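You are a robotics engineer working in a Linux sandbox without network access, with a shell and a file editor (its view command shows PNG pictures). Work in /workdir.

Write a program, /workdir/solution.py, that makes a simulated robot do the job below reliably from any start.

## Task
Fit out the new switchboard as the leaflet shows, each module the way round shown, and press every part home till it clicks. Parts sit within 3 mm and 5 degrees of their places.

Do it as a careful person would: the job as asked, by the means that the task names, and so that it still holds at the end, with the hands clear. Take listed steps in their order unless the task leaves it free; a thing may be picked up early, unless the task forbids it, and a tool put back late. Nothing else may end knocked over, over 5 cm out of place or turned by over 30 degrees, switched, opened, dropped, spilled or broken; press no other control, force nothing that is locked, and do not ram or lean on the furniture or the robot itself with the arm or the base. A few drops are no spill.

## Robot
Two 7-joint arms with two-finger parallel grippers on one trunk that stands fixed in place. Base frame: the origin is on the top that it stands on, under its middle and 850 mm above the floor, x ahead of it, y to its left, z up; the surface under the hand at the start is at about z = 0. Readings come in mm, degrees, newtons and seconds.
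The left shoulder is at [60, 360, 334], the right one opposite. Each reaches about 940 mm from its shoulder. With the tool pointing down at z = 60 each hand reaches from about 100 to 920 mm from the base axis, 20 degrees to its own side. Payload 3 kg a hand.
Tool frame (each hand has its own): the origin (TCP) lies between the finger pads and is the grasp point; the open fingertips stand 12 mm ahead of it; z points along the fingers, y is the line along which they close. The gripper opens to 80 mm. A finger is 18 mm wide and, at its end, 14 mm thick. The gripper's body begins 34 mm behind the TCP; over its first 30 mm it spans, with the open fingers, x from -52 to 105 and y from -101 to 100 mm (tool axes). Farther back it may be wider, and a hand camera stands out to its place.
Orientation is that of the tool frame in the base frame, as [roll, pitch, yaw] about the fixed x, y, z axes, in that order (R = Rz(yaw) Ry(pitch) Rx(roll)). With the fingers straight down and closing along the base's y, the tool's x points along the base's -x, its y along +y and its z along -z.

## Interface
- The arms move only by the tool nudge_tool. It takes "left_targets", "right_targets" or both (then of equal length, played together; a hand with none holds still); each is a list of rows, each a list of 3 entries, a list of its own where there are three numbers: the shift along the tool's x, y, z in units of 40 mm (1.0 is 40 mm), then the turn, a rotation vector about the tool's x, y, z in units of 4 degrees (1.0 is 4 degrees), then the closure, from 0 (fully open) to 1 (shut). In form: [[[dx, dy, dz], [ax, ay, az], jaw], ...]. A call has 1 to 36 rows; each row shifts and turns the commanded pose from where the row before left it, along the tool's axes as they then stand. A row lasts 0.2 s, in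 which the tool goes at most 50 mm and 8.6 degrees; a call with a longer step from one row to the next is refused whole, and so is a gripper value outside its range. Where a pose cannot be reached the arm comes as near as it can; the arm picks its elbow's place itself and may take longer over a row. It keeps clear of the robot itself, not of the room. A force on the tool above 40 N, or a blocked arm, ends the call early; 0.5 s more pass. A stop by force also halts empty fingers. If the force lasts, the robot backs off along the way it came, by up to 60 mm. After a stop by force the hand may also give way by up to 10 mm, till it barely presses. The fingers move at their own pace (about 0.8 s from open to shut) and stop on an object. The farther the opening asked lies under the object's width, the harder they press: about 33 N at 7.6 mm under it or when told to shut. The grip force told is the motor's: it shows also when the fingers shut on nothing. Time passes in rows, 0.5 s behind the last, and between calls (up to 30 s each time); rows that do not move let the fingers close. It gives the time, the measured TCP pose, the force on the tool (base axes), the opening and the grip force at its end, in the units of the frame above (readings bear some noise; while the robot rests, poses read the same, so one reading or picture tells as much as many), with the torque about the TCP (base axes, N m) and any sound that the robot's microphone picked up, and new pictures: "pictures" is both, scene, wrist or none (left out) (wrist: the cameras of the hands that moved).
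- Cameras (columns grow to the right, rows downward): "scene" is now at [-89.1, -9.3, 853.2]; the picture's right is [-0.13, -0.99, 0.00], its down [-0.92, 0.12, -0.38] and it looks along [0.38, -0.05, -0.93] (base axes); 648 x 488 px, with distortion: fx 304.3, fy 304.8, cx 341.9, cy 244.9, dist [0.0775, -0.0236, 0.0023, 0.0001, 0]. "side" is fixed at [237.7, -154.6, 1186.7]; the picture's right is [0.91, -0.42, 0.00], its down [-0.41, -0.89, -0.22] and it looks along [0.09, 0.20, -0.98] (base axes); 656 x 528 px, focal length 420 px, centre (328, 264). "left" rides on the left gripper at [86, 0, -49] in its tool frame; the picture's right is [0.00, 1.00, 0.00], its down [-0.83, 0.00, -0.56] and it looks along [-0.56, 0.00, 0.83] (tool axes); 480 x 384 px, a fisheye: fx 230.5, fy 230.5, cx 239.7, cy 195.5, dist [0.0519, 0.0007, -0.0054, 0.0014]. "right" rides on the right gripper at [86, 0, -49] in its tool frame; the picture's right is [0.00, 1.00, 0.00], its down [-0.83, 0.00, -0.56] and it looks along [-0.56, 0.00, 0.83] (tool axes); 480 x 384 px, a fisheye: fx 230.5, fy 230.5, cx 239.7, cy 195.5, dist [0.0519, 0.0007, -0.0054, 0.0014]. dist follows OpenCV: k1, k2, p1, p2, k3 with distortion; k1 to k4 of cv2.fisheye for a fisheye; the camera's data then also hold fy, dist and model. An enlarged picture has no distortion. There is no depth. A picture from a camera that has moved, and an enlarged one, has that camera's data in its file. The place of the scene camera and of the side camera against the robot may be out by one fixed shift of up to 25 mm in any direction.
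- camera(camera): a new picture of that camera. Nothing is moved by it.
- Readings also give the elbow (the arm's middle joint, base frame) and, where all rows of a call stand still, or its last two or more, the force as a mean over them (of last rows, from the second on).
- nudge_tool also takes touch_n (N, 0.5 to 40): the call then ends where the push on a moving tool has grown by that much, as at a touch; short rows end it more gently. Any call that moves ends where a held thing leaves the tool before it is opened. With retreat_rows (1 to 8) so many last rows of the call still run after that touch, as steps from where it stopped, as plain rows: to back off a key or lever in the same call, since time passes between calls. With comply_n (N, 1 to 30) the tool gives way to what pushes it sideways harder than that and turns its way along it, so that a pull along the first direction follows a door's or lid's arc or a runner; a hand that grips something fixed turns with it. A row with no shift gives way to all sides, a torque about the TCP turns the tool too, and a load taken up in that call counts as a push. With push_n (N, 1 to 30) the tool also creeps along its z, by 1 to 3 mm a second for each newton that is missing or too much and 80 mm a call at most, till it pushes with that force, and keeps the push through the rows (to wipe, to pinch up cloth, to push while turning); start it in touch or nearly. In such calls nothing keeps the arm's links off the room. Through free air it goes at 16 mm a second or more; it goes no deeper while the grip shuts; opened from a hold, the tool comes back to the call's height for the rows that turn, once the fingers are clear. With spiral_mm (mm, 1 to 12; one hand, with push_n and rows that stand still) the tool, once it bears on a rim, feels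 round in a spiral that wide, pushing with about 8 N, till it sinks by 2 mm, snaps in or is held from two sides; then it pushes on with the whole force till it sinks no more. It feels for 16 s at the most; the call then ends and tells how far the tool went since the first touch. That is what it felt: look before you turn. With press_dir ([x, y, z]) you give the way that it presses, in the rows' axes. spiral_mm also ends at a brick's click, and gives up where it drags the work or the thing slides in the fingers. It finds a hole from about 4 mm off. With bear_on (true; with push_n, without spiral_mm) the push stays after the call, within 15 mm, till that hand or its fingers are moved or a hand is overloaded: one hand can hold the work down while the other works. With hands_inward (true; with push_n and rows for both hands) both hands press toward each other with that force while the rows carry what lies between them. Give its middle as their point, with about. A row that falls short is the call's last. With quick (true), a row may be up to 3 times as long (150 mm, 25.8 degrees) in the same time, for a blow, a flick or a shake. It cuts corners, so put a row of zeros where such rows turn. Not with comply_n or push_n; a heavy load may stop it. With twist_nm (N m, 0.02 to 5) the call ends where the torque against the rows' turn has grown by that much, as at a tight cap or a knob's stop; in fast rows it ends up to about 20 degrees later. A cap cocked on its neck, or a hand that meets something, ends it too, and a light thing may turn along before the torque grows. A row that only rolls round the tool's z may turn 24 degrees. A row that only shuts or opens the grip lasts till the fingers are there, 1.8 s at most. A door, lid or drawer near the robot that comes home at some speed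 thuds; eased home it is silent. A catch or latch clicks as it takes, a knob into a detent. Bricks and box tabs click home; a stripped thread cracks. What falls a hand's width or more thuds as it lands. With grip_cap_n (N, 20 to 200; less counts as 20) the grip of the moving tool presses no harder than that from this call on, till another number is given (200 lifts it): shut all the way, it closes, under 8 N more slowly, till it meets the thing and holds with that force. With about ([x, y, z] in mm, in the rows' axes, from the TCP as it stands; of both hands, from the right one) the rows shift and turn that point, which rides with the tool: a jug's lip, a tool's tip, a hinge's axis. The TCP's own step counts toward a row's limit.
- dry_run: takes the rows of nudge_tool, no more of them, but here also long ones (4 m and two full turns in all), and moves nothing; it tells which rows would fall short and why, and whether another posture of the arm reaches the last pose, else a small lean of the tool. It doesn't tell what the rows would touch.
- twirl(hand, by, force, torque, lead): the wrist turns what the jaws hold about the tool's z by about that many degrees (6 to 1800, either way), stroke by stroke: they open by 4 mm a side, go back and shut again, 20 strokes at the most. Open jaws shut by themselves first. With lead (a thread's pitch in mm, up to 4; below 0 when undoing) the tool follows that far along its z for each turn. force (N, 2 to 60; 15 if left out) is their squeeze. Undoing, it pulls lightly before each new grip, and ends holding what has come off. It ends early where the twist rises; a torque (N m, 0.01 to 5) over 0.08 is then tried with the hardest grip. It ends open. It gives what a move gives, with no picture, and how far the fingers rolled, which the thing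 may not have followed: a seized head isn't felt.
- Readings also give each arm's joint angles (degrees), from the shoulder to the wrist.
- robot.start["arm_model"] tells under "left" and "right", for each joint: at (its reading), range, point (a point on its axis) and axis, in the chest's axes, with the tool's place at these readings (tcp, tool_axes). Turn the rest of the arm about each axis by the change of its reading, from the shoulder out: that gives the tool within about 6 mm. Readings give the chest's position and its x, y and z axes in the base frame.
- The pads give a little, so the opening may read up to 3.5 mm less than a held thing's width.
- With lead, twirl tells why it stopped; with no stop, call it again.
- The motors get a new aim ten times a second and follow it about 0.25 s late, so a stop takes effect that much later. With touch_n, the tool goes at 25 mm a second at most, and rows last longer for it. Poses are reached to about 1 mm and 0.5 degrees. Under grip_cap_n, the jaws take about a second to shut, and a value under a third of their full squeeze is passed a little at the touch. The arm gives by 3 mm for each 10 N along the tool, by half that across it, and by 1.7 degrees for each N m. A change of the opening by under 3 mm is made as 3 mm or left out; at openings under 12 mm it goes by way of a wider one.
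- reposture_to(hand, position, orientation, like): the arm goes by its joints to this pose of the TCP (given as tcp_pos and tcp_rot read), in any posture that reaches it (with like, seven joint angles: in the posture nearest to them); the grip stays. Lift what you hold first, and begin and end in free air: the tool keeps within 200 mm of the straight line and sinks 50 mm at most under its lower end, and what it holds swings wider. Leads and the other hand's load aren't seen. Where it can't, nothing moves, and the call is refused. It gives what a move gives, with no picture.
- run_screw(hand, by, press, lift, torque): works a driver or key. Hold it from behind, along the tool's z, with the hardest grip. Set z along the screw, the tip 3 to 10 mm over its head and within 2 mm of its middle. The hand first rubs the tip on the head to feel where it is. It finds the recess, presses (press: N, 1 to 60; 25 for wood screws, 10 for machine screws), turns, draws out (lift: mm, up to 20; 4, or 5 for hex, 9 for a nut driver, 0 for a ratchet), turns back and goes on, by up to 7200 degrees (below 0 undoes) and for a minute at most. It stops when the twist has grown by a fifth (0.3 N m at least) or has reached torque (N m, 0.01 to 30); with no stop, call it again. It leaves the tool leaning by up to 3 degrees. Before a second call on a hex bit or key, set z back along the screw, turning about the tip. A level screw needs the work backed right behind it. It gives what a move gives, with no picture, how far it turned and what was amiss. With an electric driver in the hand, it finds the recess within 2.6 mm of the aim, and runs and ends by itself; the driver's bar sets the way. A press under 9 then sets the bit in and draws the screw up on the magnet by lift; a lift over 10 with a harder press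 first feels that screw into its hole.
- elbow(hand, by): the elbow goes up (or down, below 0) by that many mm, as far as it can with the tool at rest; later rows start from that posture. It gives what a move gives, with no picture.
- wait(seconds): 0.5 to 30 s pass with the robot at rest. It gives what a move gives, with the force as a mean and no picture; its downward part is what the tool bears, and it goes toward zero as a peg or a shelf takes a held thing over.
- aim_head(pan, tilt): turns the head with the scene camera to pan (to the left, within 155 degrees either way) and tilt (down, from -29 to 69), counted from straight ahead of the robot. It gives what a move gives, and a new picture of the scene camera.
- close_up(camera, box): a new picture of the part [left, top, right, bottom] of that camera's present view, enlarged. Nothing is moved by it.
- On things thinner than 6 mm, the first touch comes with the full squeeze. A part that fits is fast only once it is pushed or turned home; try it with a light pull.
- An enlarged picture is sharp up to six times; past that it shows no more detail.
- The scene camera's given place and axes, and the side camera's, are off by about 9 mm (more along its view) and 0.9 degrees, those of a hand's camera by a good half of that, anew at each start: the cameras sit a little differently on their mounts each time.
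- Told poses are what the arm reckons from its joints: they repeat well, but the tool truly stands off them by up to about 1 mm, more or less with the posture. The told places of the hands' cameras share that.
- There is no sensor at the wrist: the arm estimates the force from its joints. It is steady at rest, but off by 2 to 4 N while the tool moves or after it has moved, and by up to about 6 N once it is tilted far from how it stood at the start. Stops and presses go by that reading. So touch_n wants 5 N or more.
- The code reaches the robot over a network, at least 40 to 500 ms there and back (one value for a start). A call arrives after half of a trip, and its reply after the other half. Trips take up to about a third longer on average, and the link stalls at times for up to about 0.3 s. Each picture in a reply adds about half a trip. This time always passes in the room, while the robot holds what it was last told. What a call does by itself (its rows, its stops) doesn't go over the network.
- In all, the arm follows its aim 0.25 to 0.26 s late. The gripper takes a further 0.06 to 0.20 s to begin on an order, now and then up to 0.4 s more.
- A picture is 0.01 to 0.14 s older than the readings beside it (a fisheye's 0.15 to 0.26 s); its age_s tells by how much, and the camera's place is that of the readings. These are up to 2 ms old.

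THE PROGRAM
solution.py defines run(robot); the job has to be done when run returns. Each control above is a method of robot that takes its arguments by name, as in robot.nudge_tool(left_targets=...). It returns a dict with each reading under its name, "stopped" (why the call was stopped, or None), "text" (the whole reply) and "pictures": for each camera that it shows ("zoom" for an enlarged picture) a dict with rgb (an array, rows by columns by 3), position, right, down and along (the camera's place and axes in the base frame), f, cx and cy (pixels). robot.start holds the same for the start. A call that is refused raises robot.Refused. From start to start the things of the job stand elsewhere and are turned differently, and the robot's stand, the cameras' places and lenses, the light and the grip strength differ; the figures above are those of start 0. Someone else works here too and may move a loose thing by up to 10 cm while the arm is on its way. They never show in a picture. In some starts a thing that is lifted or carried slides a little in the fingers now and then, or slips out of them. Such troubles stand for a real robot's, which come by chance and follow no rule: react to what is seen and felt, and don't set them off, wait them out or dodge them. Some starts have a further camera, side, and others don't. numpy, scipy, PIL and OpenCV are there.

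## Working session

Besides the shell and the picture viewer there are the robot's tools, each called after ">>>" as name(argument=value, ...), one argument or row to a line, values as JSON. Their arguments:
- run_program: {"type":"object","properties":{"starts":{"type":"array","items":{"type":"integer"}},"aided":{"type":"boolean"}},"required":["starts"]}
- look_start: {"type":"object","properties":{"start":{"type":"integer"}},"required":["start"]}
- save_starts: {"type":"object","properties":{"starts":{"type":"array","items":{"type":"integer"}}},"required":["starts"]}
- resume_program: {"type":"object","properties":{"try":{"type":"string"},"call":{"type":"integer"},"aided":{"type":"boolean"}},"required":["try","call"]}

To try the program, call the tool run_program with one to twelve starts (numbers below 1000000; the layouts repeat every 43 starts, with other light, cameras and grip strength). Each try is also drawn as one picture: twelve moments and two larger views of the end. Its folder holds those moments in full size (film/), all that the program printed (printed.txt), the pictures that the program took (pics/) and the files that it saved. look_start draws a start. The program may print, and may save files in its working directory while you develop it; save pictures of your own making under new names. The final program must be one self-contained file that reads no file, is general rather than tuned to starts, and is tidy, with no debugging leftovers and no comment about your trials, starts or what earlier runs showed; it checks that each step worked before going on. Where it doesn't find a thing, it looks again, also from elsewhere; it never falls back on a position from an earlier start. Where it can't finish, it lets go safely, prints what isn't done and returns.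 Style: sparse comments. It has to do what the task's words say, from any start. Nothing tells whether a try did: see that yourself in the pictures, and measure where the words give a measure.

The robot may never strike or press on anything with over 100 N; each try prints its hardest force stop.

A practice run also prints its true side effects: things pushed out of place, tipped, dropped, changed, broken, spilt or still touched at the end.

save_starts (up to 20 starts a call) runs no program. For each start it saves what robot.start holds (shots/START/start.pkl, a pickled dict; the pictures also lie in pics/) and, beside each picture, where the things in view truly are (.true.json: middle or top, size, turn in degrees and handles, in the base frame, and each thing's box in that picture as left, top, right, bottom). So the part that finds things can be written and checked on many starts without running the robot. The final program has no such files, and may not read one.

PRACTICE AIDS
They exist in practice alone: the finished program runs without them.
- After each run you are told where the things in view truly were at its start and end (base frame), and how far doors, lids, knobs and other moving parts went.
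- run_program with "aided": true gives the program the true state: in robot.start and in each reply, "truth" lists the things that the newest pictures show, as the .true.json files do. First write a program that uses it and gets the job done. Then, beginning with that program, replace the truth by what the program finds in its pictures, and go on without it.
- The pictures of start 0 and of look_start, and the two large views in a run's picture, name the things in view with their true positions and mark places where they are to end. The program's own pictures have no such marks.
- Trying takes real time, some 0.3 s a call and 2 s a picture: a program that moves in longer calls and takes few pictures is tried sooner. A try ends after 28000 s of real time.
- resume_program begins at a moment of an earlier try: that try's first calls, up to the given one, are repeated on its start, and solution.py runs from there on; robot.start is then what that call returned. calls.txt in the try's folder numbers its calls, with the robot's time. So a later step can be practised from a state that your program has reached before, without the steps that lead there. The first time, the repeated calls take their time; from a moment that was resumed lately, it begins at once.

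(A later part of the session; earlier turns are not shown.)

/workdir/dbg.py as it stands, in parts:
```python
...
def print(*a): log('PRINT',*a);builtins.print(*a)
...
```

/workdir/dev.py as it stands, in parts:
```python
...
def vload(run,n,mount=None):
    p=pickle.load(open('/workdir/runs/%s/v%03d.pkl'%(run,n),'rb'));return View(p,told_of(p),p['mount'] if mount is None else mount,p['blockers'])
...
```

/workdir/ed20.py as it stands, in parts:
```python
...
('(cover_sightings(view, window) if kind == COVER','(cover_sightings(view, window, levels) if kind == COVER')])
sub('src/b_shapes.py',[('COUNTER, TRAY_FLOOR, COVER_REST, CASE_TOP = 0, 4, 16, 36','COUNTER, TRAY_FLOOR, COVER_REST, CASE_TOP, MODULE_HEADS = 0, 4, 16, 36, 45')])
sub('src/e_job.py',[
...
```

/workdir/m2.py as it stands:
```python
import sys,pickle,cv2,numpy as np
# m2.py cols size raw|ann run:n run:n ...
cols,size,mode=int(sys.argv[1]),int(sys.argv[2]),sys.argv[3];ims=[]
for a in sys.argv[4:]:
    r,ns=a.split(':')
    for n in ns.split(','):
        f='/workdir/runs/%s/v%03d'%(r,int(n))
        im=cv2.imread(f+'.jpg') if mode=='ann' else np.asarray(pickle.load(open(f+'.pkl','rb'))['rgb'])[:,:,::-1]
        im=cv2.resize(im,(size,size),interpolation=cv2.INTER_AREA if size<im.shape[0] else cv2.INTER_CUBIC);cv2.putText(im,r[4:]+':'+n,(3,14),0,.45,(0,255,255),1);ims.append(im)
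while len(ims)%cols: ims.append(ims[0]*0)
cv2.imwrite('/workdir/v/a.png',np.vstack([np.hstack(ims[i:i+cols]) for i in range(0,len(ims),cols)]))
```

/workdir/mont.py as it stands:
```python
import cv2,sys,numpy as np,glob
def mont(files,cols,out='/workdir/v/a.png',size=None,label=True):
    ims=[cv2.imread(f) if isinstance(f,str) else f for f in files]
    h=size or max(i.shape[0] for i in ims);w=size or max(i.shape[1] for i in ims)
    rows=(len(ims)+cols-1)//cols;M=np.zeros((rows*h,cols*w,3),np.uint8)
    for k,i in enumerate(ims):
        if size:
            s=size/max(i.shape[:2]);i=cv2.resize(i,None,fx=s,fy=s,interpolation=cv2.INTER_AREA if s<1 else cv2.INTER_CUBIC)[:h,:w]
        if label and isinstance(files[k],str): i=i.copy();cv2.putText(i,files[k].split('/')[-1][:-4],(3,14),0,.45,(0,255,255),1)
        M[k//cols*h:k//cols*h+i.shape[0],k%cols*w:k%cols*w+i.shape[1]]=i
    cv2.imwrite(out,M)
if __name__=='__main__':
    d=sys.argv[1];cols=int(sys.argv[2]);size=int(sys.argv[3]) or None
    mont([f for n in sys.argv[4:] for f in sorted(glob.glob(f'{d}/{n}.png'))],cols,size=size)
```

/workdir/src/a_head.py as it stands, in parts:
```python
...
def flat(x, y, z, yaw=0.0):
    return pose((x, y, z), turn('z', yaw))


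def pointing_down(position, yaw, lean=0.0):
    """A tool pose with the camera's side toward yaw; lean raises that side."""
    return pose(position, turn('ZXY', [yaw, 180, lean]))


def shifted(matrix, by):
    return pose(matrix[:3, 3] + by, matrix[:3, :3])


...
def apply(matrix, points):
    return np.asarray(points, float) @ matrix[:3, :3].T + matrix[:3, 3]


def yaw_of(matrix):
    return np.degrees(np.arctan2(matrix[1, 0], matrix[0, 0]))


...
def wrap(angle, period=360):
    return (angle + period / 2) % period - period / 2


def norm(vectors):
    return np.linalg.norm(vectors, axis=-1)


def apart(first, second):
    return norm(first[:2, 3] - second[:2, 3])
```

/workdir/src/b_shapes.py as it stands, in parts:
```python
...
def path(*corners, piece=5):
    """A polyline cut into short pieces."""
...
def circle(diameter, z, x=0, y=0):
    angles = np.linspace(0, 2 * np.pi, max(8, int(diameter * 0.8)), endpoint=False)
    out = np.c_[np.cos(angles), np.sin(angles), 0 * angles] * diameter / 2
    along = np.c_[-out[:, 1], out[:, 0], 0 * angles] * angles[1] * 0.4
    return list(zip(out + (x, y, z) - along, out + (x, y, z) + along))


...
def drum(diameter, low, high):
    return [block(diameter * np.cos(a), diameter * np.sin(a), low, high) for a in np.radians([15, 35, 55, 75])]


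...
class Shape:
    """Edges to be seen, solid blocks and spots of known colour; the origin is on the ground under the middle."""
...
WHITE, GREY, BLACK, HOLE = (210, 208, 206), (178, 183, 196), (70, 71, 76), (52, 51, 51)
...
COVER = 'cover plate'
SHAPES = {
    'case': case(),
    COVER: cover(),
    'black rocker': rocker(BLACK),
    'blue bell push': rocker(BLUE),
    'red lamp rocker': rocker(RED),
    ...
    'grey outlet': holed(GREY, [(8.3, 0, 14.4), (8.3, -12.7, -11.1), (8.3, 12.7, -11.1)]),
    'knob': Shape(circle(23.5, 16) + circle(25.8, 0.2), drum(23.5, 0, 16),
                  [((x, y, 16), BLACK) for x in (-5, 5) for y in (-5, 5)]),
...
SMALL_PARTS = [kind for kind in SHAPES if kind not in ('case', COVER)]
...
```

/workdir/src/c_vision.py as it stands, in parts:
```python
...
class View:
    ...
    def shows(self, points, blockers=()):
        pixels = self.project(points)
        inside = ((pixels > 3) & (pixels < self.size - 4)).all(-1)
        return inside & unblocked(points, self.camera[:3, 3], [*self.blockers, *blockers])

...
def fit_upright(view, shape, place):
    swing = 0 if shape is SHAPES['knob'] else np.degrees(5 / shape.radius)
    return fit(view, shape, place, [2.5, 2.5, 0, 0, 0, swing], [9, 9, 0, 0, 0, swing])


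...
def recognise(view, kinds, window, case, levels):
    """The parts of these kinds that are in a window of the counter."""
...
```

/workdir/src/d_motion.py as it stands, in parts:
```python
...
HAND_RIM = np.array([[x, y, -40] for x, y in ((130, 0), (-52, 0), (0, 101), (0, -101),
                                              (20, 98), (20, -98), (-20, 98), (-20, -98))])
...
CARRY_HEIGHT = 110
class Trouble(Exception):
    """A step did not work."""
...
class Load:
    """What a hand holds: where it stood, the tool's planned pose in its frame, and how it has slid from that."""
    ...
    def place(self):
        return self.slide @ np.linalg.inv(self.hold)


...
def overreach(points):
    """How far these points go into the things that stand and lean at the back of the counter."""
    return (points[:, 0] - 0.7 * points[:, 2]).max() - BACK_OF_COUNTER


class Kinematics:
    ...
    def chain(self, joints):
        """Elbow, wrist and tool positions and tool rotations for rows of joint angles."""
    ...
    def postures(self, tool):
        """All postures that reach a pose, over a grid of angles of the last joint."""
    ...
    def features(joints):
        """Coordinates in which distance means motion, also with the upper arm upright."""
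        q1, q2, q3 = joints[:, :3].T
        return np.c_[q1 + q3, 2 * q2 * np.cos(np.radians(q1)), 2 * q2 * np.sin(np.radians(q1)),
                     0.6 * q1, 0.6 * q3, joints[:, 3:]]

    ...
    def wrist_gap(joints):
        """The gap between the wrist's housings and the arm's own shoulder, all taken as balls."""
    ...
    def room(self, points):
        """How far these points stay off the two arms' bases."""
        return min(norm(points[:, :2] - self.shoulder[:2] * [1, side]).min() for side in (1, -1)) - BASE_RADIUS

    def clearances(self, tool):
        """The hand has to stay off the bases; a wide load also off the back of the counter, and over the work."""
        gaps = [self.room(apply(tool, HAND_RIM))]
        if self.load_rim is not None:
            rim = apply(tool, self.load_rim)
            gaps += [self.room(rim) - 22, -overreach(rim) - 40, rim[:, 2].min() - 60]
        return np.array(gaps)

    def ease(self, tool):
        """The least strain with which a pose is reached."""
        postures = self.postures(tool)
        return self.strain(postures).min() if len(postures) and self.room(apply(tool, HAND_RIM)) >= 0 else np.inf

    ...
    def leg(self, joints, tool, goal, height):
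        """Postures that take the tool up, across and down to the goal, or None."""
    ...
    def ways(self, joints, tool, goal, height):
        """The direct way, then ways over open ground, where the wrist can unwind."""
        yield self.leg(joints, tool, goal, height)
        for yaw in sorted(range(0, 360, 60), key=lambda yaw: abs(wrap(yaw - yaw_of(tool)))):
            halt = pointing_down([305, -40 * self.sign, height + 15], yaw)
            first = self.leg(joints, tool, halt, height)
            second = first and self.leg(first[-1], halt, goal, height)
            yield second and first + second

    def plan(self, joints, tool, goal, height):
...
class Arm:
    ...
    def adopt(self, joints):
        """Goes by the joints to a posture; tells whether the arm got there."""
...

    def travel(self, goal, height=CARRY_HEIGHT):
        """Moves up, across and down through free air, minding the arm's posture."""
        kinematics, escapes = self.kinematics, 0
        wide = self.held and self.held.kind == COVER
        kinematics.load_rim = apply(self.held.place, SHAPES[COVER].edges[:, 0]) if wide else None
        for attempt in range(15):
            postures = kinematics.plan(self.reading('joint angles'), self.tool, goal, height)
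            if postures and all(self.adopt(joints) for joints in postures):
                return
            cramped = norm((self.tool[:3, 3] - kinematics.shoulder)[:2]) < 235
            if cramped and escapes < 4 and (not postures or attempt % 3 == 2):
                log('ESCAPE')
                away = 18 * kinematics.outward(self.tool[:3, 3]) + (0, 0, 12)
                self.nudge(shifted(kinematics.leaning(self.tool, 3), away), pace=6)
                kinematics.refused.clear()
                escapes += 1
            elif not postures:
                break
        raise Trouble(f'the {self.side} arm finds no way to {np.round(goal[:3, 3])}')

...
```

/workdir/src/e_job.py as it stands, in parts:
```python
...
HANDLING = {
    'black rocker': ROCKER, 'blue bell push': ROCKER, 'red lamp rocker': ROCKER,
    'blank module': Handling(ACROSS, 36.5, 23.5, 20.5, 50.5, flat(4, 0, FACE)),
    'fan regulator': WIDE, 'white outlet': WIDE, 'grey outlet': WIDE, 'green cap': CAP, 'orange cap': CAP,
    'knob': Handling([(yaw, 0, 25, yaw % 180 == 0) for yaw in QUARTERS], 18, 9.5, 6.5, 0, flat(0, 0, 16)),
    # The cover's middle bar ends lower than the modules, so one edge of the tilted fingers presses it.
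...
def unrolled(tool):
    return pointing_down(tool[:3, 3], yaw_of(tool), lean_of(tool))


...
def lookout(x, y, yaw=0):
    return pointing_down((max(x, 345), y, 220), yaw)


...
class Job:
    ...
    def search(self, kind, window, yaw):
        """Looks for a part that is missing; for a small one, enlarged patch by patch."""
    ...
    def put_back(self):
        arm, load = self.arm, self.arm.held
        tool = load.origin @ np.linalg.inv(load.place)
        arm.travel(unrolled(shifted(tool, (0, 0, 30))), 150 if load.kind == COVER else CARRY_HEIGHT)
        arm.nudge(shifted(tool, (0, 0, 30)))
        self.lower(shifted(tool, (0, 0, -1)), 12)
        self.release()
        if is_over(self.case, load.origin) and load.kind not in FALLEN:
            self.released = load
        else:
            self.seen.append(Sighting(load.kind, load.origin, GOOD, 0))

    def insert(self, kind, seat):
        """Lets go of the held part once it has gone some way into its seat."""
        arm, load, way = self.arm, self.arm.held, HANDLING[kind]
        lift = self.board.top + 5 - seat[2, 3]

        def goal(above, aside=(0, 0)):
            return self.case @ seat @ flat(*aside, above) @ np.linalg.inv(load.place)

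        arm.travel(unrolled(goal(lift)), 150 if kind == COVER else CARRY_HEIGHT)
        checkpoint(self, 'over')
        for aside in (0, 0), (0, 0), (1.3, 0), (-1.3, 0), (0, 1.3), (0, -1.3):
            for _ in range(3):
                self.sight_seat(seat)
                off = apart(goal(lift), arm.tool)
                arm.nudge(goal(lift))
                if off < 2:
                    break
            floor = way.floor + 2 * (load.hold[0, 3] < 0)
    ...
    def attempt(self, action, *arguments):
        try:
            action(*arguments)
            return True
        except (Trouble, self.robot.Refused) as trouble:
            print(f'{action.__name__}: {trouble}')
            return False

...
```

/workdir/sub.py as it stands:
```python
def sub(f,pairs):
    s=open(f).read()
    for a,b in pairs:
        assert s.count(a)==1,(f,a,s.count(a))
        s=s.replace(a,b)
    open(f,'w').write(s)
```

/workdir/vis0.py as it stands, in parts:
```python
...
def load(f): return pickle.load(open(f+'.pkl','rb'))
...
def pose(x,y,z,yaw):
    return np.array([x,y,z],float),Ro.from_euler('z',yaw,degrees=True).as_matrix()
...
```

View /workdir/v/a.png

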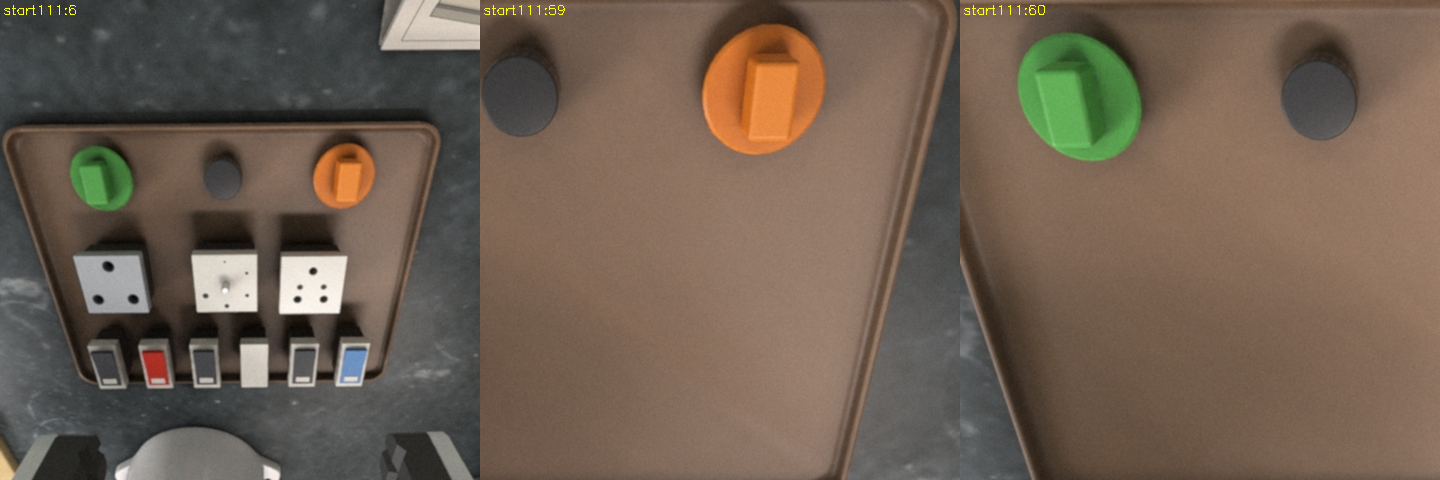

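```bash
cd /workdir && grep -H "close knob" runs/0[345]*/log.txt | sed -E 's/runs\/([^/]*)\/log.txt:((\[v[0-9]+\] )*)close knob (\[[^]]*\]).* sup ([0-9.]+).*/\5 \1 \4 \2/' | python3 -c "
import sys,re
R=[]
for l in sys.stdin:
    v=re.findall(r'v(\d+)',l);p=re.search(r'\[([^v\]]*)\]',l)[1].split()
    R.append((float(l.split()[0]),l.split()[1],len(v),int(v[-1]) if v else 0,float(p[0]),float(p[1])))
R.sort();print(len(R),[r[:4] for r in R[:14]]);print([r[:3] for r in R if r[2]>1])
import pickle;pickle.dump(R,open('knobs2.pk','wb'))
"; python3 - <<'EOF'
import pickle,os
R=pickle.load(open('/workdir/knobs2.pk','rb'))
a=' '.join(f'{r[1]}:{r[3]}' for r in R if r[3] and os.path.exists(f'/workdir/runs/{r[1]}/v{r[3]:03d}.pkl'))
os.system('cd /workdir; python3 m2.py 6 250 raw '+' '.join(a.split()[:18]))
EOF
```

```text
48 [(0.55, '040_start62', 10, 95), (0.6, '050_start35', 1, 12), (0.61, '046_start36', 1, 76), (0.61, '054_start17', 10, 51), (0.62, '046_start33', 101, 151), (0.63, '043_start99', 2, 44), (0.63, '046_start30', 2, 43), (0.64, '034_start4', 1, 74), (0.65, '043_start93', 101, 157), (0.65, '054_start30', 1, 44), (0.66, '054_start112', 1, 43), (0.67, '032_start22', 8, 51), (0.67, '038_start6', 1, 306), (0.67, '046_start39', 1, 42)]
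[(0.55, '040_start62', 10), (0.61, '054_start17', 10), (0.62, '046_start33', 101), (0.63, '043_start99', 2), (0.63, '046_start30', 2), (0.65, '043_start93', 101), (0.67, '032_start22', 8), (0.68, '038_start6', 10), (0.69, '032_start20', 2), (0.69, '034_start3', 3), (0.7, '032_start24', 8), (0.7, '032_start25', 9), (0.7, '054_start111', 103), (0.72, '032_start28', 2), (0.73, '033_start17', 8), (0.75, '038_start6', 10), (0.77, '032_start23', 2), (0.81, '033_start18', 9)]
```

View /workdir/v/a.png

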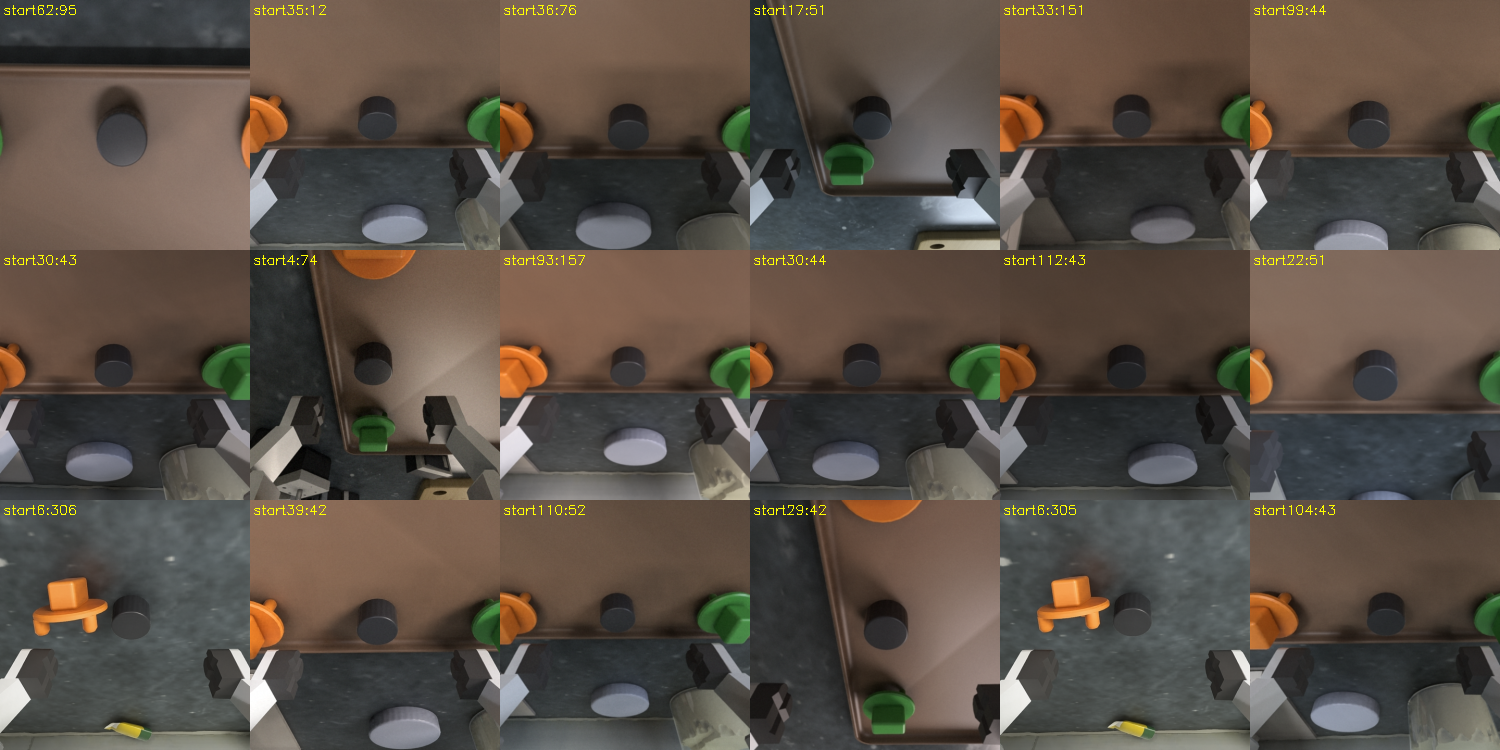

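```bash
cd /workdir && cat > t70.py <<'EOF'
from dev import *
import os,itertools
R=[r for r in pickle.load(open('knobs2.pk','rb')) if r[3] and os.path.exists(f'runs/{r[1]}/v{r[3]:03d}.pkl') and r[1][:3] in('043','046','054','042','040','033')]
far,zoom,close=[],[],[]
for s,run,k,n,x,y in R:
    P=flat(x,y,4)
    close.append((vload(run,n),P))
    for m in [6]+list(range(n-k+1,n))[:11]:
        v=vload(run,m)
        if v.shows(apply(P,[(14,14,16),(-14,-14,16),(14,-14,16),(-14,14,16)])).all() and v.camera[2,3]>250 and abs(v.camera[1,3]-y)<100: (far if v.focal<900 else zoom).append((v,P))
print(len(far),len(zoom),len(close))
def ev(shape,S):
    F=[fit_upright(v,shape,P) for v,P in S];return np.array([b.mean() for p,b in F]),np.array([apart(p,P) for (p,b),(v,P) in zip(F,S)])
for td,tz,bd,dd in [(23.5,16,25.8,23.5),*itertools.product((23.5,24.2,24.8),(16,15),(25.8,),(23.5,27.5))]:
    blocks=drum(23.5,0,tz)+(drum(dd,2,11) if dd>24 else [])
    shape=Shape(circle(td,tz)+circle(bd,0.2),blocks,[((x,y,16),BLACK) for x in (-5,5) for y in (-5,5)])
    print(td,tz,bd,dd,*['| %s d %.2f'%(np.percentile(s,[0,10,50]).round(2),d.mean()) for s,d in (ev(shape,S) for S in (far,zoom,close))],flush=True)
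EOF
python3 t70.py
```

```text
53 0 29Traceback (most recent call last):
  File "/workdir/t70.py", line 17, in <module>
    print(td,tz,bd,dd,*['| %s d %.2f'%(np.percentile(s,[0,10,50]).round(2),d.mean()) for s,d in (ev(shape,S) for S in (far,zoom,close))],flush=True)
                                       ~~~~~~~~~~~~~^^^^^^^^^^^^^
    return _quantile_unchecked(
        a, q, axis, out, overwrite_input, method, keepdims, weights)
    return _ureduce(a,
                    func=_quantile_ureduce_func,
    ...<5 lines>...
                    overwrite_input=overwrite_input,
                    method=method)
    r = func(a, **kwargs)
    result = _quantile(arr,
                       quantiles=q,
    ...<2 lines>...
                       out=out,
                       weights=wgt)
    slices_having_nans = np.isnan(arr[-1, ...])
                                  ~~~^^^^^^^^^
IndexError: index -1 is out of bounds for axis 0 with size 0
```

```bash
cd /workdir && python3 - <<'EOF'
from dev import *
for n in 6,59,60,154: v=vload('054_start111',n);print(v.focal,v.size)
case=flat(255,-49,0,-51)
for n,w in (59,(315,250,55)),(60,(315,350,55)),(61,(400,250,55)),(62,(400,350,55)):
    print(n,[(s.kind,s.place[:3,3].round().tolist(),round(s.support,2)) for s in recognise(vload('054_start111',n),SMALL_PARTS,w,case,[4,0])])
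EOF
sed -i 's/v.focal<900/m==6 or m==n-k+1/' t70.py; python3 t70.py
```

```text
377.0 [480 480]
756.2 [480 480]
746.1 [480 480]
407.7 [480 480]
59 []
60 []
61 [('orange cap', [380.0, 234.0, 4.0], np.float64(0.53))]
62 [('green cap', [379.0, 394.0, 4.0], np.float64(0.51)), ('knob', [380.0, 314.0, 4.0], np.float64(0.39))]
34 19 29
23.5 16 25.8 23.5 | [0.05 0.31 0.45] d 0.80 | [0.32 0.36 0.48] d 0.83 | [0.59 0.63 0.7 ] d 0.03
23.5 16 25.8 23.5 | [0.05 0.31 0.45] d 0.80 | [0.32 0.36 0.48] d 0.83 | [0.59 0.63 0.7 ] d 0.03
23.5 16 25.8 27.5 | [0.02 0.33 0.46] d 0.80 | [0.37 0.41 0.5 ] d 0.81 | [0.62 0.64 0.71] d 0.04
23.5 15 25.8 23.5 | [0.05 0.31 0.43] d 0.85 | [0.29 0.34 0.46] d 0.92 | [0.52 0.53 0.56] d 0.24
23.5 15 25.8 27.5 | [0.02 0.33 0.45] d 0.83 | [0.34 0.37 0.46] d 0.92 | [0.5  0.53 0.56] d 0.26
24.2 16 25.8 23.5 | [0.05 0.36 0.48] d 0.86 | [0.46 0.47 0.55] d 0.84 | [0.62 0.66 0.73] d 0.19
24.2 16 25.8 27.5 | [0.05 0.39 0.53] d 0.89 | [0.52 0.53 0.6 ] d 0.86 | [0.65 0.68 0.73] d 0.20
24.2 15 25.8 23.5 | [0.05 0.34 0.45] d 1.02 | [0.44 0.46 0.53] d 0.92 | [0.53 0.58 0.63] d 0.16
24.2 15 25.8 27.5 | [0.05 0.37 0.52] d 1.03 | [0.5  0.51 0.58] d 0.92 | [0.56 0.6  0.63] d 0.20
24.8 16 25.8 23.5 | [0.04 0.35 0.44] d 0.95 | [0.38 0.43 0.52] d 0.82 | [0.58 0.65 0.71] d 0.32
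24.8 16 25.8 27.5 | [0.04 0.39 0.49] d 0.97 | [0.45 0.46 0.54] d 0.88 | [0.63 0.66 0.72] d 0.33
24.8 15 25.8 23.5 | [0.04 0.36 0.45] d 1.05 | [0.39 0.42 0.5 ] d 0.89 | [0.53 0.62 0.69] d 0.24
24.8 15 25.8 27.5 | [0.04 0.39 0.48] d 1.07 | [0.4  0.43 0.53] d 0.95 | [0.55 0.62 0.71] d 0.24
```

```bash
cd /workdir && cat > t71.py <<'EOF'
from dev import *
exec(open('src/d_motion.py').read())
start=pickle.load(open('shots/0/start.pkl','rb'));K={s:Kinematics(start,s) for s in('left','right')}
A,Rf=[],[]
for f in glob.glob('runs/0[45]*/adopt.txt'):
    for l in open(f):
        n,h,q0,like,q1,s=eval(l)
        if q0: (A if q1 else Rf).append((h=='right',*q0,*like,*(q1 or like)))
A,Rf=np.array(A),np.array(Rf);print(len(A),len(Rf))
k=K['left']
for name,X in ('acc',A),('ref',Rf):
    g=k.wrist_gap(X[:,8:15]);print(name,np.histogram(g,[0,5,10,15,20,30,40,60,100,1000])[0])
g=k.wrist_gap(Rf[:,8:15])
for r,gi in list(zip(Rf,g))[::5]: print(int(r[0]),r[1:8].round().astype(int),r[8:15].round().astype(int),round(gi))
EOF
python3 t71.py
```

```text
11168 224
acc [   2   13   49  100  202  367 1629 3096 5710]
ref [ 9  2  7  2  9 13 33 89 60]
0 [ 37   2  38 166  57  -5 109] [ 78  18  -3 140   6   6  78] 275
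1 [-78  10  62 145 163 -31 -92] [ 16  -6 -31 154 163 -16 -90] 91
0 [-30  -6 102 165 100  -5  72] [-25 -30  97 159  53  27  94] 93
1 [-72   9  69 150 161 -28 -69] [ 16  -7 -18 159 162 -13 -68] 86
1 [ -8   3  62 143 161 -19 -93] [ 29  -6  47 160 104  -3 -82] 117
0 [ -38    4   56  162  146   -9 -139] [  14   -8   11  168  147   -5 -132] 69
1 [-64   9  56 153 160 -23 -80] [ -3  -8  -2 164 162  -9 -78] 77
0 [ 10   2  57 166  71  -6 -74] [ 70  11  -4 153  14   0 -60] 207
0 [ 74   2 -25 166 -48  -5  16] [ 65   7   2 159 -10  -2  46] 156
1 [-84   9  67 150 162 -28 -80] [-28 -13  22 167 143  -3 -48] 79
0 [ 23  -6   3 165 148  -6  42] [ 61  -6  -5 171  93  -6   8] 101
0 [ -5   7  41 160 164 -16  52] [ 26  -9  16 171 161  -2  62] 40
1 [-62   9  68 152 162 -26 -87] [ -5 -13  16 167 158  -2 -76] 68
0 [-18  -3  75 161 135 -11 -11] [-16  -4  82 163 102  -3 -58] 69
0 [-16 -38  57 172  50  43 -80] [-45 -69  70 173  68  71 -54] 23
1 [-81  11  66 146 161 -31 -89] [-30 -18  25 168 158   2 -92] 66
0 [-10  -7  64 162 139  -4 -84] [   1   -6   62  165   93    1 -110] 70
0 [ -53  -46   49  173   45   50 -206] [ -55  -68   69  173   66   71 -202] 25
0 [ 32   2  51 166  64  -6 -12] [ 83   6  -7 158   4   8  24] 181
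0 [ 46   2  22 166  43  -5 -18] [ 71   9  -8 150   5  13  -2] 223
0 [ -40    7   79  163  154  -17 -116] [ -10    9   51  163  148  -13 -108] 53
0 [ -40    8   78  163  154  -17 -117] [ -10    9   51  163  148  -13 -108] 53
0 [ -16    7   53  162  158  -15 -122] [   7    8   29  161  163  -12 -128] 78
0 [ 45   4  32 168  29  -8  12] [ 58   4  10 160  -2  16  36] 149
0 [ 28   1  45 168  44  -6 -56] [ 74  14  -2 148   5   3 -82] 237
1 [-65  10  56 149 161 -27 -90] [-21 -13  15 165 160  -3 -82] 74
1 [-43   8  85 146 157 -28 -54] [ 12 -16  38 162 152   1 -36] 78
0 [ 14  -6   5 165 146  -6  22] [ 59 -16 -38 171 136   1 -18] 12
1 [ 25   2  51 158  67  -8 -60] [ 74   8  -5 154   6   3  -2] 207
0 [  24    1   53  166   65   -6 -104] [  75   10   -3  155    6    0 -126] 198
0 [-42  10  81 155 152 -26  -3] [-39   8  78 163 154 -17 -30] 11
0 [102 -10 -58 166 138 -15 -10] [129 -20 -83 170 121 -24  10] 5
0 [-55   9  93 158 154 -21 -31] [-47  12  90 166 140 -19 -12] 5
0 [123   5 -45 164  86  -8  80] [130  18 -55 152  28   9 104] 152
0 [-18  -6 102 165  96  -5  76] [-15 -23  97 159  42  22  98] 88
0 [  32   -9    9  169  155   -5 -114] [  22  -10   20  172  160   -1 -118] 36
0 [106  -2 -42 166  94  -6 -81] [ 115    5  -45  162   70   -1 -118] 109
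1 [-50  11  42 150 161 -23 -79] [  5  -6  -6 164 147  -7 -56] 82
0 [ -41    8   81  163  151  -18 -113] [ -11    9   51  163  147  -13 -108] 53
0 [ -42    8   81  163  152  -17 -114] [  -9    6   44  162  162  -15 -128] 53
0 [ -41    8   80  163  152  -17 -114] [-26  12  72 167 130 -14 -86] 32
1 [-60   8  49 154 163 -21 -92] [ -7  -8   0 166 161  -7 -86] 70
1 [-42  12  86 145 153 -28 -46] [ 15 -15  37 162 147   2 -26] 87
0 [ 100    7  -69  159 -107  -11   16] [ 78   5 -31 163 -49  -6  70] 95
0 [ 18   1  55 167  59  -6 109] [ 82  10 -10 153  23   1  92] 206
```

```bash
cd /workdir && cat > t72.py <<'EOF'
from dev import *
exec(open('src/d_motion.py').read())
log=lambda *a:None
exec(open('src/e_job.py').read())
start=pickle.load(open('shots/0/start.pkl','rb'));K=Kinematics(start,'right');E=SHAPES[COVER].edges.reshape(-1,3)
rows=[eval(l) for l in open('runs/054_start35/adopt.txt')];rows=[r for r in rows if r[1]=='right' and 480<r[0]<516]
for r in rows: 
    tip,R=K.chain(np.array(r[3]))[2:];print(r[0],np.round(r[2]).astype(int),np.round(r[3]).astype(int),tip[0].round(),round(yaw_of(R[0])),'REF'*(not r[4]))
K.refused=[np.array(r[3]) for r in rows if not r[4]];q=np.array([r for r in rows if not r[4]][-1][2])
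tip,R=K.chain(q)[2:];tool=pose(tip[0],R[0]);hold=pointing_down((45,0,12.5),180);goal=flat(231.5,-96.5,60,97.6)@hold
K.load_rim=apply(np.linalg.inv(hold),SHAPES[COVER].edges[:,0])
print(K.leg(q,tool,goal,150) is not None)
for place in (305,-40),(340,-40),(340,-200),(370,-200),(370,-300),(370,-400),(400,-300):
  out=[]
  for yaw in range(0,360,60):
    halt=pointing_down((*place,165),yaw);a=K.leg(q,tool,halt,150);b=a and K.leg(a[-1],halt,goal,150);out.append((yaw,int(K.clearances(halt).min()),bool(a)+bool(b)))
  print(place,out)
EOF
python3 t72.py
```

```text
481 [  64   -3  -15  160   -2   22 -109] [   2  -10   49  166   20   22 -100] [ 301. -113.  122.] -48 
482 [   3  -10   48  166   20   22 -100] [ -14  -25   74  170   68   23 -108] [ 299. -156.  121.] -77 
483 [ -11  -22   70  171   65   21 -106] [ -14  -27   79  172  120   16 -134] [ 297. -185.  120.] -94 
484 [ -15  -27   79  172  120   16 -134] [  -3  -15   55  170  138    5 -140] [ 295. -229.  118.] -123 
485 [  -5  -16   57  171  138    6 -138] [   3  -14   29  171  157    2 -140] [ 291. -287.  116.] -164 
486 [   2  -15   31  172  155    2 -136] [ -3  -9   6 169 153  -6 -90] [ 285. -403.  112.] 118 
487 [ -2 -10   7 169 148  -6 -82] [-15  -7   5 166 156  -6 -76] [ 283. -446.  110.] 89 
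488 [-11  -8   2 167 153  -6 -73] [-33  -5  23 166 156  -3 -76] [ 283. -446.   98.] 89 
489 [-34  -5  23 166 160  -3 -80] [-56   4  45 161 155 -10 -78] [ 283. -446.   86.] 90 
490 [-46   4  32 160 162 -10 -88] [-54  13  42 156 148 -17 -72] [ 283. -446.   74.] 90 
498 [-57  14  46 156 146 -17 -69] [-65   8  49 154 163 -21 -90] [ 282. -447.  102.] 90 
499 [-67   8  51 154 162 -21 -89] [-12  -8   0 166 161  -7 -84] [ 282. -447.  116.] 89 REF
500 [-67   8  51 154 162 -21 -89] [ -8  -9   2 168 147  -7 -64] [ 282. -447.  116.] 89 REF
501 [-67   8  51 154 162 -21 -89] [-84  10  69 150 160 -28 -88] [ 305. -456.  130.] 90 
502 [-85  10  70 150 160 -28 -88] [-29 -14  25 168 142  -2 -56] [ 316. -461.  136.] 88 REF
503 [-85  10  70 150 160 -28 -88] [-78  10  61 145 163 -31 -92] [ 328. -466.  143.] 90 
504 [-78  10  62 145 163 -31 -92] [-28 -18  23 168 160   2 -76] [ 337. -440.  151.] 90 REF
505 [-78  10  62 145 163 -31 -92] [ 16  -6 -31 154 163 -16 -90] [ 339. -469.  150.] 89 REF
515 [-81  11  65 146 161 -31 -90] [-93  12  81 156 151 -25 -76] [ 282. -447.  116.] 90 
False
(305, -40) [(0, 36, 0), (60, 48, 0), (120, 92, 2), (180, 92, 0), (240, 92, 0), (300, 48, 0)]
(340, -40) [(0, 1, 0), (60, 13, 0), (120, 58, 2), (180, 91, 0), (240, 58, 0), (300, 13, 0)]
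(340, -200) [(0, 1, 0), (60, 13, 2), (120, 58, 2), (180, 26, 2), (240, 27, 0), (300, 13, 0)]
(370, -200) [(0, -28, 2), (60, -16, 2), (120, 28, 2), (180, 52, 2), (240, 28, 0), (300, -16, 0)]
(370, -300) [(0, -28, 0), (60, -16, 2), (120, 28, 2), (180, 30, 2), (240, 28, 0), (300, -16, 0)]
(370, -400) [(0, -28, 0), (60, -16, 1), (120, 28, 1), (180, 30, 0), (240, 28, 0), (300, -16, 0)]
(400, -300) [(0, -58, 2), (60, -46, 2), (120, -1, 2), (180, 31, 2), (240, -1, 0), (300, -46, 0)]
```

```bash
cd /workdir && cat > ed24.py <<'EOF'
from sub import sub
sub('src/d_motion.py',[
('''        for yaw in sorted(range(0, 360, 60), key=lambda yaw: abs(wrap(yaw - yaw_of(tool)))):
            halt = pointing_down([305, -40 * self.sign, height + 15], yaw)
            first = self.leg(joints, tool, halt, height)
            second = first and self.leg(first[-1], halt, goal, height)
            yield second and first + second
''','''        for x, y in (305, 40), (370, 200):
            for yaw in sorted(range(0, 360, 60), key=lambda yaw: abs(wrap(yaw - yaw_of(tool)))):
                halt = pointing_down([x, -y * self.sign, height + 15], yaw)
                first = self.clearances(halt).min() >= 0 and self.leg(joints, tool, halt, height)
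                second = first and self.leg(first[-1], halt, goal, height)
                yield second and first + second
''')])
sub('src/b_shapes.py',[("Shape(circle(23.5, 16) + circle(25.8, 0.2), drum(23.5, 0, 16),","Shape(circle(24.2, 16) + circle(25.8, 0.2), drum(23.5, 0, 16) + drum(27.5, 2, 11),")])
sub('src/e_job.py',[
('''        arm.travel(unrolled(goal(lift)), 150 if kind == COVER else CARRY_HEIGHT)
''','''        if not self.attempt(arm.travel, unrolled(goal(lift))):
            if arm.held:
                self.barred.append(load.origin @ load.hold)
                self.put_back()
            raise Trouble(f'the {kind} has not come to its seat')
'''),
("arm.travel(unrolled(shifted(tool, (0, 0, 30))), 150 if load.kind == COVER else CARRY_HEIGHT)","arm.travel(unrolled(shifted(tool, (0, 0, 30))))")])
sub('src/d_motion.py',[
("    def travel(self, goal, height=CARRY_HEIGHT):","    def travel(self, goal):"),
("self.tool, goal, height)\n            if postures and all","self.tool, goal, CARRY_HEIGHT + 40 * wide)\n            if postures and all"),
("wide = self.held and self.held.kind == COVER","wide = self.held is not None and self.held.kind == COVER")])
EOF
python3 ed24.py; grep -n "travel(" src/e_job.py | grep -n "150\|CARRY"; cat > t73.py <<'EOF'
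from dev import *
exec(open('src/d_motion.py').read())
log=lambda *a:None
exec(open('src/e_job.py').read())
start=pickle.load(open('shots/0/start.pkl','rb'));E=SHAPES[COVER].edges.reshape(-1,3)
rng=np.random.default_rng(int(sys.argv[1]));way=HANDLING[COVER];seat=flat(0,0,36)
class Fake(Arm):
    def __init__(s,q): s.kinematics=Kinematics(start,'right');s.q=q;s.held=None;s.side='right';s.ref=0;s.path=[q];s.esc=0
    def reading(s,n): return s.q
    @property
    def tool(s): t,R=s.kinematics.chain(s.q)[2:];return pose(t[0]+rng.normal(0,.5,3),R[0])
    def adopt(s,j):
        if j[1]*s.q[1]<0 and abs(j[0]-s.q[0])>45: s.kinematics.refused.append(j);s.ref+=1;return False
        s.q=j;s.path.append(j);return True
    def nudge(s,goal,pace):
        P=s.kinematics.postures(goal);s.esc+=1
        if len(P): s.q=P[norm(s.kinematics.features(P)-s.kinematics.features(s.q[None])).argmin()];s.path.append(s.q)
for n in range(int(sys.argv[2])):
    cov=flat(rng.uniform(255,320),rng.uniform(-510,-300),16,rng.uniform(-112,-70));cs=flat(rng.uniform(215,290),cov[1,3]+rng.uniform(300,400),0,rng.uniform(-180,180))
    a=Fake(np.array(start['right_joint angles']));K=a.kinematics;opts=[]
    for yaw,slide,_,rank in way.grips:
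        hold=pointing_down((slide,0,way.height),yaw);tool=cov@hold
        opts.append((K.ease(tool)+K.ease(shifted(tool,(0,0,28)))+K.ease(cs@seat@hold)+10*max(0,overreach(apply(tool,HAND_RIM)))+500*rank+.3*abs(wrap(yaw_of(tool))),hold))
    c,hold=min(opts,key=lambda o:o[0]);tool=shifted(cov@hold,(0,0,46));goal=cs@seat@flat(0,0,24)@hold;t=time.time()
    out=[n,cov[:2,3].round(),round(yaw_of(cov)),cs[:2,3].round(),round(yaw_of(cs)),'hold',hold[0,3],round(yaw_of(hold))]
    try:
        a.travel(lookout(340,-385));a.travel(tool);a.path=[a.q];a.held=Load(COVER,cov,hold,np.eye(4),17);a.travel(goal)
    except Trouble as e: print(*out,'NO WAY',bool(a.held),a.ref,flush=True);continue
    Q=np.vstack([np.linspace(u,w,12) for u,w in zip(a.path,a.path[1:])]);el,wr,tip,R=K.chain(Q);X=np.vstack([apply(pose(t_,r)@np.linalg.inv(hold),E) for t_,r in zip(tip,R)])
    if K.room(X)<14 or a.ref>3 or a.esc or overreach(X)>-25 or abs(wrap(yaw_of(hold)-180*(hold[0,3]>0)))>5: print(*out,len(a.path),'ref',a.ref,a.esc,'room %.0f over %.0f zmin %.0f mast %.0f'%(K.room(X),overreach(X),X[:,2].min(),norm(X[:,:2]).min()),'t %.1f'%(time.time()-t),flush=True)
print('done')
EOF
(timeout 560 python3 t73.py 1 70 > o1.txt 2>&1 &) ; timeout 560 python3 t73.py 2 70 > o2.txt 2>&1; sleep 10; cat o1.txt o2.txt
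```

```text
1 [ 273. -408.] -71 [287. -36.] 15 hold 45.0 180 12 ref 3 0 room 9 over -59 zmin 60 mast 159 t 4.5
2 [ 260. -330.] -76 [281.  17.] -81 hold 45.0 180 10 ref 4 0 room 24 over -86 zmin 60 mast 204 t 17.7
3 [ 272. -422.] -108 [262. -84.] 81 hold 45.0 180 12 ref 4 0 room 44 over -69 zmin 60 mast 168 t 13.0
6 [ 284. -466.] -74 [ 216. -136.] 180 hold 45.0 180 18 ref 5 0 room 13 over -87 zmin 60 mast 118 t 8.0
8 [ 261. -354.] -85 [260. -51.] -25 hold 45.0 180 22 ref 5 0 room 24 over -57 zmin 60 mast 136 t 14.1
11 [ 269. -346.] -100 [283.   5.] -71 hold 45.0 180 11 ref 6 0 room 26 over -81 zmin 60 mast 189 t 49.8
14 [ 291. -390.] -106 [269. -34.] -28 hold 45.0 180 9 ref 6 0 room 52 over -71 zmin 60 mast 142 t 16.9
15 [ 268. -392.] -79 [285.  -5.] -131 hold 45.0 180 18 ref 5 0 room 22 over -58 zmin 60 mast 159 t 10.6
17 [ 260. -494.] -109 [ 222. -111.] 6 hold 45.0 180 15 ref 6 0 room 54 over -69 zmin 60 mast 114 t 16.3
18 [ 315. -314.] -87 [253. -10.] -143 hold 45.0 180 17 ref 6 0 room 71 over -57 zmin 60 mast 119 t 11.6
19 [ 308. -347.] -102 [237.  49.] -50 hold 45.0 180 12 ref 4 0 room 64 over -69 zmin 60 mast 136 t 6.2
21 [ 301. -351.] -109 [225.  24.] 74 hold 45.0 180 12 ref 4 0 room 49 over -58 zmin 60 mast 111 t 4.8
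22 [ 265. -306.] -74 [226.  92.] -84 hold 45.0 180 13 ref 4 0 room 26 over -82 zmin 60 mast 142 t 5.7
24 [ 263. -369.] -84 [215. -17.] 81 hold 45.0 180 NO WAY True 4
26 [ 281. -352.] -85 [257.  16.] -65 hold 45.0 180 19 ref 13 0 room 14 over -80 zmin 60 mast 128 t 129.8
27 [ 291. -349.] -100 [250.   9.] -49 hold 45.0 180 23 ref 6 0 room 49 over -58 zmin 60 mast 108 t 12.3
29 [ 285. -342.] -84 [218.   6.] -113 hold 45.0 180 13 ref 5 0 room 37 over -75 zmin 60 mast 120 t 13.4
30 [ 272. -439.] -92 [ 230. -113.] 138 hold 45.0 180 NO WAY True 4
31 [ 287. -416.] -106 [220. -48.] 153 hold 45.0 180 21 ref 7 0 room 56 over -59 zmin 60 mast 100 t 17.1
32 [ 268. -411.] -98 [286. -54.] 144 hold 45.0 180 9 ref 4 0 room 36 over -53 zmin 60 mast 159 t 13.2
34 [ 266. -489.] -97 [ 242. -114.] 83 hold 45.0 180 23 ref 8 0 room 41 over -63 zmin 60 mast 153 t 24.5
0 [ 272. -447.] -78 [222. -87.] 82 hold 45.0 180 12 ref 1 0 room 7 over -105 zmin 58 mast 93 t 6.3
3 [ 256. -335.] -108 [249.  14.] 43 hold -45.0 0 10 ref 2 0 room 2 over -91 zmin 60 mast 115 t 8.7
5 [ 307. -337.] -89 [274.   4.] 171 hold 45.0 180 13 ref 5 0 room 71 over -77 zmin 60 mast 142 t 10.0
7 [ 286. -472.] -78 [ 261. -144.] 170 hold 45.0 180 13 ref 5 0 room 21 over -90 zmin 60 mast 172 t 11.7
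8 [ 308. -414.] -100 [246. -87.] 84 hold 45.0 180 20 ref 6 0 room 77 over -59 zmin 60 mast 164 t 14.1
10 [ 259. -411.] -76 [273. -45.] 125 hold 45.0 180 NO WAY True 4
11 [ 312. -317.] -101 [227.  73.] -107 hold 45.0 180 NO WAY True 6
12 [ 315. -374.] -108 [229.   9.] -46 hold 45.0 180 8 ref 4 0 room 70 over -53 zmin 60 mast 104 t 15.2
13 [ 298. -493.] -88 [ 241. -122.] -164 hold 45.0 180 20 ref 6 0 room 59 over -96 zmin 60 mast 136 t 9.1
17 [ 305. -369.] -97 [252. -45.] 34 hold 45.0 180 15 ref 4 0 room 68 over -79 zmin 60 mast 122 t 6.7
18 [ 294. -434.] -90 [252. -66.] 14 hold 45.0 180 13 ref 6 0 room 56 over -69 zmin 60 mast 127 t 15.9
19 [ 282. -386.] -89 [255.  14.] 174 hold 45.0 180 NO WAY True 6
22 [ 261. -434.] -72 [264. -97.] 75 hold 45.0 180 NO WAY True 3
23 [ 266. -401.] -99 [225.  -9.] -25 hold 45.0 180 22 ref 5 0 room 33 over -57 zmin 60 mast 97 t 13.3
25 [ 278. -454.] -73 [ 258. -127.] 23 hold 45.0 180 NO WAY True 4
28 [ 286. -467.] -71 [238. -83.] 89 hold 45.0 180 13 ref 4 0 room 15 over -80 zmin 60 mast 99 t 9.6
31 [ 265. -499.] -81 [ 219. -107.] 21 hold 45.0 180 14 ref 4 0 room 13 over -117 zmin 60 mast 107 t 12.4
34 [ 271. -411.] -100 [257. -93.] 100 hold 45.0 180 NO WAY True 4
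36 [ 302. -360.] -88 [225. -37.] 163 hold 45.0 180 18 ref 5 0 room 65 over -62 zmin 60 mast 115 t 12.2
37 [ 263. -310.] -88 [246.  -3.] -99 hold 45.0 180 18 ref 10 0 room 28 over -76 zmin 60 mast 129 t 33.8
40 [ 262. -366.] -77 [225. -15.] 165 hold 45.0 180 17 ref 4 0 room 18 over -93 zmin 60 mast 89 t 8.8
43 [ 278. -450.] -80 [289. -91.] 149 hold 45.0 180 20 ref 6 0 room 21 over -50 zmin 60 mast 158 t 11.7
44 [ 308. -505.] -99 [ 256. -151.] 64 hold 45.0 180 11 ref 3 0 room -7 over -73 zmin 60 mast 198 t 4.1
46 [ 294. -413.] -96 [221. -26.] -46 hold 45.0 180 9 ref 4 0 room 60 over -93 zmin 60 mast 89 t 14.7
50 [ 259. -497.] -89 [ 275. -173.] 121 hold 45.0 180 16 ref 4 0 room 21 over -76 zmin 60 mast 122 t 20.4
52 [ 282. -496.] -77 [ 253. -103.] 146 hold 45.0 180 NO WAY True 4
53 [ 268. -349.] -83 [290.  18.] 153 hold 45.0 180 NO WAY True 5
56 [ 270. -376.] -82 [247.  17.] -168 hold 45.0 180 19 ref 5 0 room 29 over -58 zmin 60 mast 134 t 10.8
58 [ 268. -426.] -75 [219. -90.] -104 hold 45.0 180 8 ref 1 0 room 7 over -105 zmin 60 mast 157 t 5.2
60 [ 291. -393.] -83 [248. -41.] 142 hold 45.0 180 13 ref 4 0 room 48 over -69 zmin 60 mast 118 t 13.3
```

```bash
cd /workdir && cat > t74.py <<'EOF'
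exec(open('t71.py').read().split("k=K['left']")[0])
X=np.vstack([A,Rf]);y=np.r_[np.zeros(len(A)),np.ones(len(Rf))];q0,q1,got=X[:,1:8],X[:,8:15],X[:,15:22]
flip=q0[:,1]*q1[:,1]<0;d1=np.abs(q1[:,0]-q0[:,0])
for name,m in [('flip d1>45',flip&(d1>45)),('flip d1 25-45',flip&(d1>25)&(d1<=45)),('flip d1<25',flip&(d1<=25)),('noflip d1>45',~flip&(d1>45)),('noflip 25-45',~flip&(d1>25)&(d1<=45)),('noflip <25',~flip&(d1<=25))]:
    for nm,w in ('q6<-15',q0[:,5]<-15),('q6 -15..0',(q0[:,5]>=-15)&(q0[:,5]<0)),('q6>0',q0[:,5]>=0):
        print(name,nm,int((m&w).sum()),int(y[m&w].sum()),end=' | ')
    print()
m=flip&(d1>45)&(q0[:,5]<-10)&(y==0)
for a,b,c in list(zip(q0[m],q1[m],got[m]))[:14]: print(a.round().astype(int),b.round().astype(int),c.round().astype(int))
EOF
python3 t74.py
```

```text
11168 224
flip d1>45 q6<-15 61 47 | flip d1>45 q6 -15..0 62 3 | flip d1>45 q6>0 105 0 | 
flip d1 25-45 q6<-15 51 12 | flip d1 25-45 q6 -15..0 151 2 | flip d1 25-45 q6>0 318 0 | 
flip d1<25 q6<-15 103 8 | flip d1<25 q6 -15..0 167 4 | flip d1<25 q6>0 719 0 | 
noflip d1>45 q6<-15 130 2 | noflip d1>45 q6 -15..0 345 20 | noflip d1>45 q6>0 148 0 | 
noflip 25-45 q6<-15 442 17 | noflip 25-45 q6 -15..0 530 22 | noflip 25-45 q6>0 774 3 | 
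noflip <25 q6<-15 1584 27 | noflip <25 q6 -15..0 1119 50 | noflip <25 q6>0 4583 7 | 
[ 21  -3 -25 164 156 -13  20] [-45   4  39 163 161 -16  12] [-33   3  25 163 165 -15   7]
[-48   4  42 163 160 -16  13] [ 19  -3 -21 163 158 -14  16] [ 13  -3 -15 163 159 -14  15]
[-43   6  47 159 145 -11 -52] [  5  -6   5 165 150  -6 -70] [  6  -6   5 165 148  -6 -68]
[-11  -2  62 161 142 -12  -7] [-59  12  78 157 157 -23  42] [-60  12  79 157 156 -23  42]
[ -80    2   53  150  158  -20 -102] [-21 -10   8 162 145 -14 -76] [-21 -10   8 161 147 -14 -79]
[  3  -3  31 162 155 -14 -73] [-44   0  57 160 157 -19 -18] [-10   0  23 160 158 -19 -19]
[-28   5  45 160 150 -10  26] [ 19  -6   5 165 149  -6  14] [ 18  -6   6 165 147  -6  16]
[-26   5  44 159 151 -10  51] [ 21  -6   5 165 150  -6  40] [ 23  -6   3 165 148  -6  42]
[-61  11  78 157 155 -24  34] [-12  -4  62 162 142 -10 -16] [-13  -4  63 162 141 -10 -15]
[-70   9  72 156 157 -23  26] [-13  -7  56 164 147  -9 -28] [-14  -7  57 164 147  -9 -27]
[ 10  -3 -16 162 162 -15  11] [-44   4  36 162 163 -16  10] [-42   4  36 162 162 -16  11]
[-62  12  80 157 152 -24  38] [-13  -4  62 162 142 -10 -16] [-14  -4  63 162 142 -11 -16]
[-72   9  73 157 156 -24  27] [-13  -7  56 164 148  -9 -28] [-12  -7  54 164 149  -9 -30]
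[ -6  -4  27 164 157 -16 -41] [-59   2  49 159 161 -21  -8] [-22   1  12 159 163 -20 -11]
```

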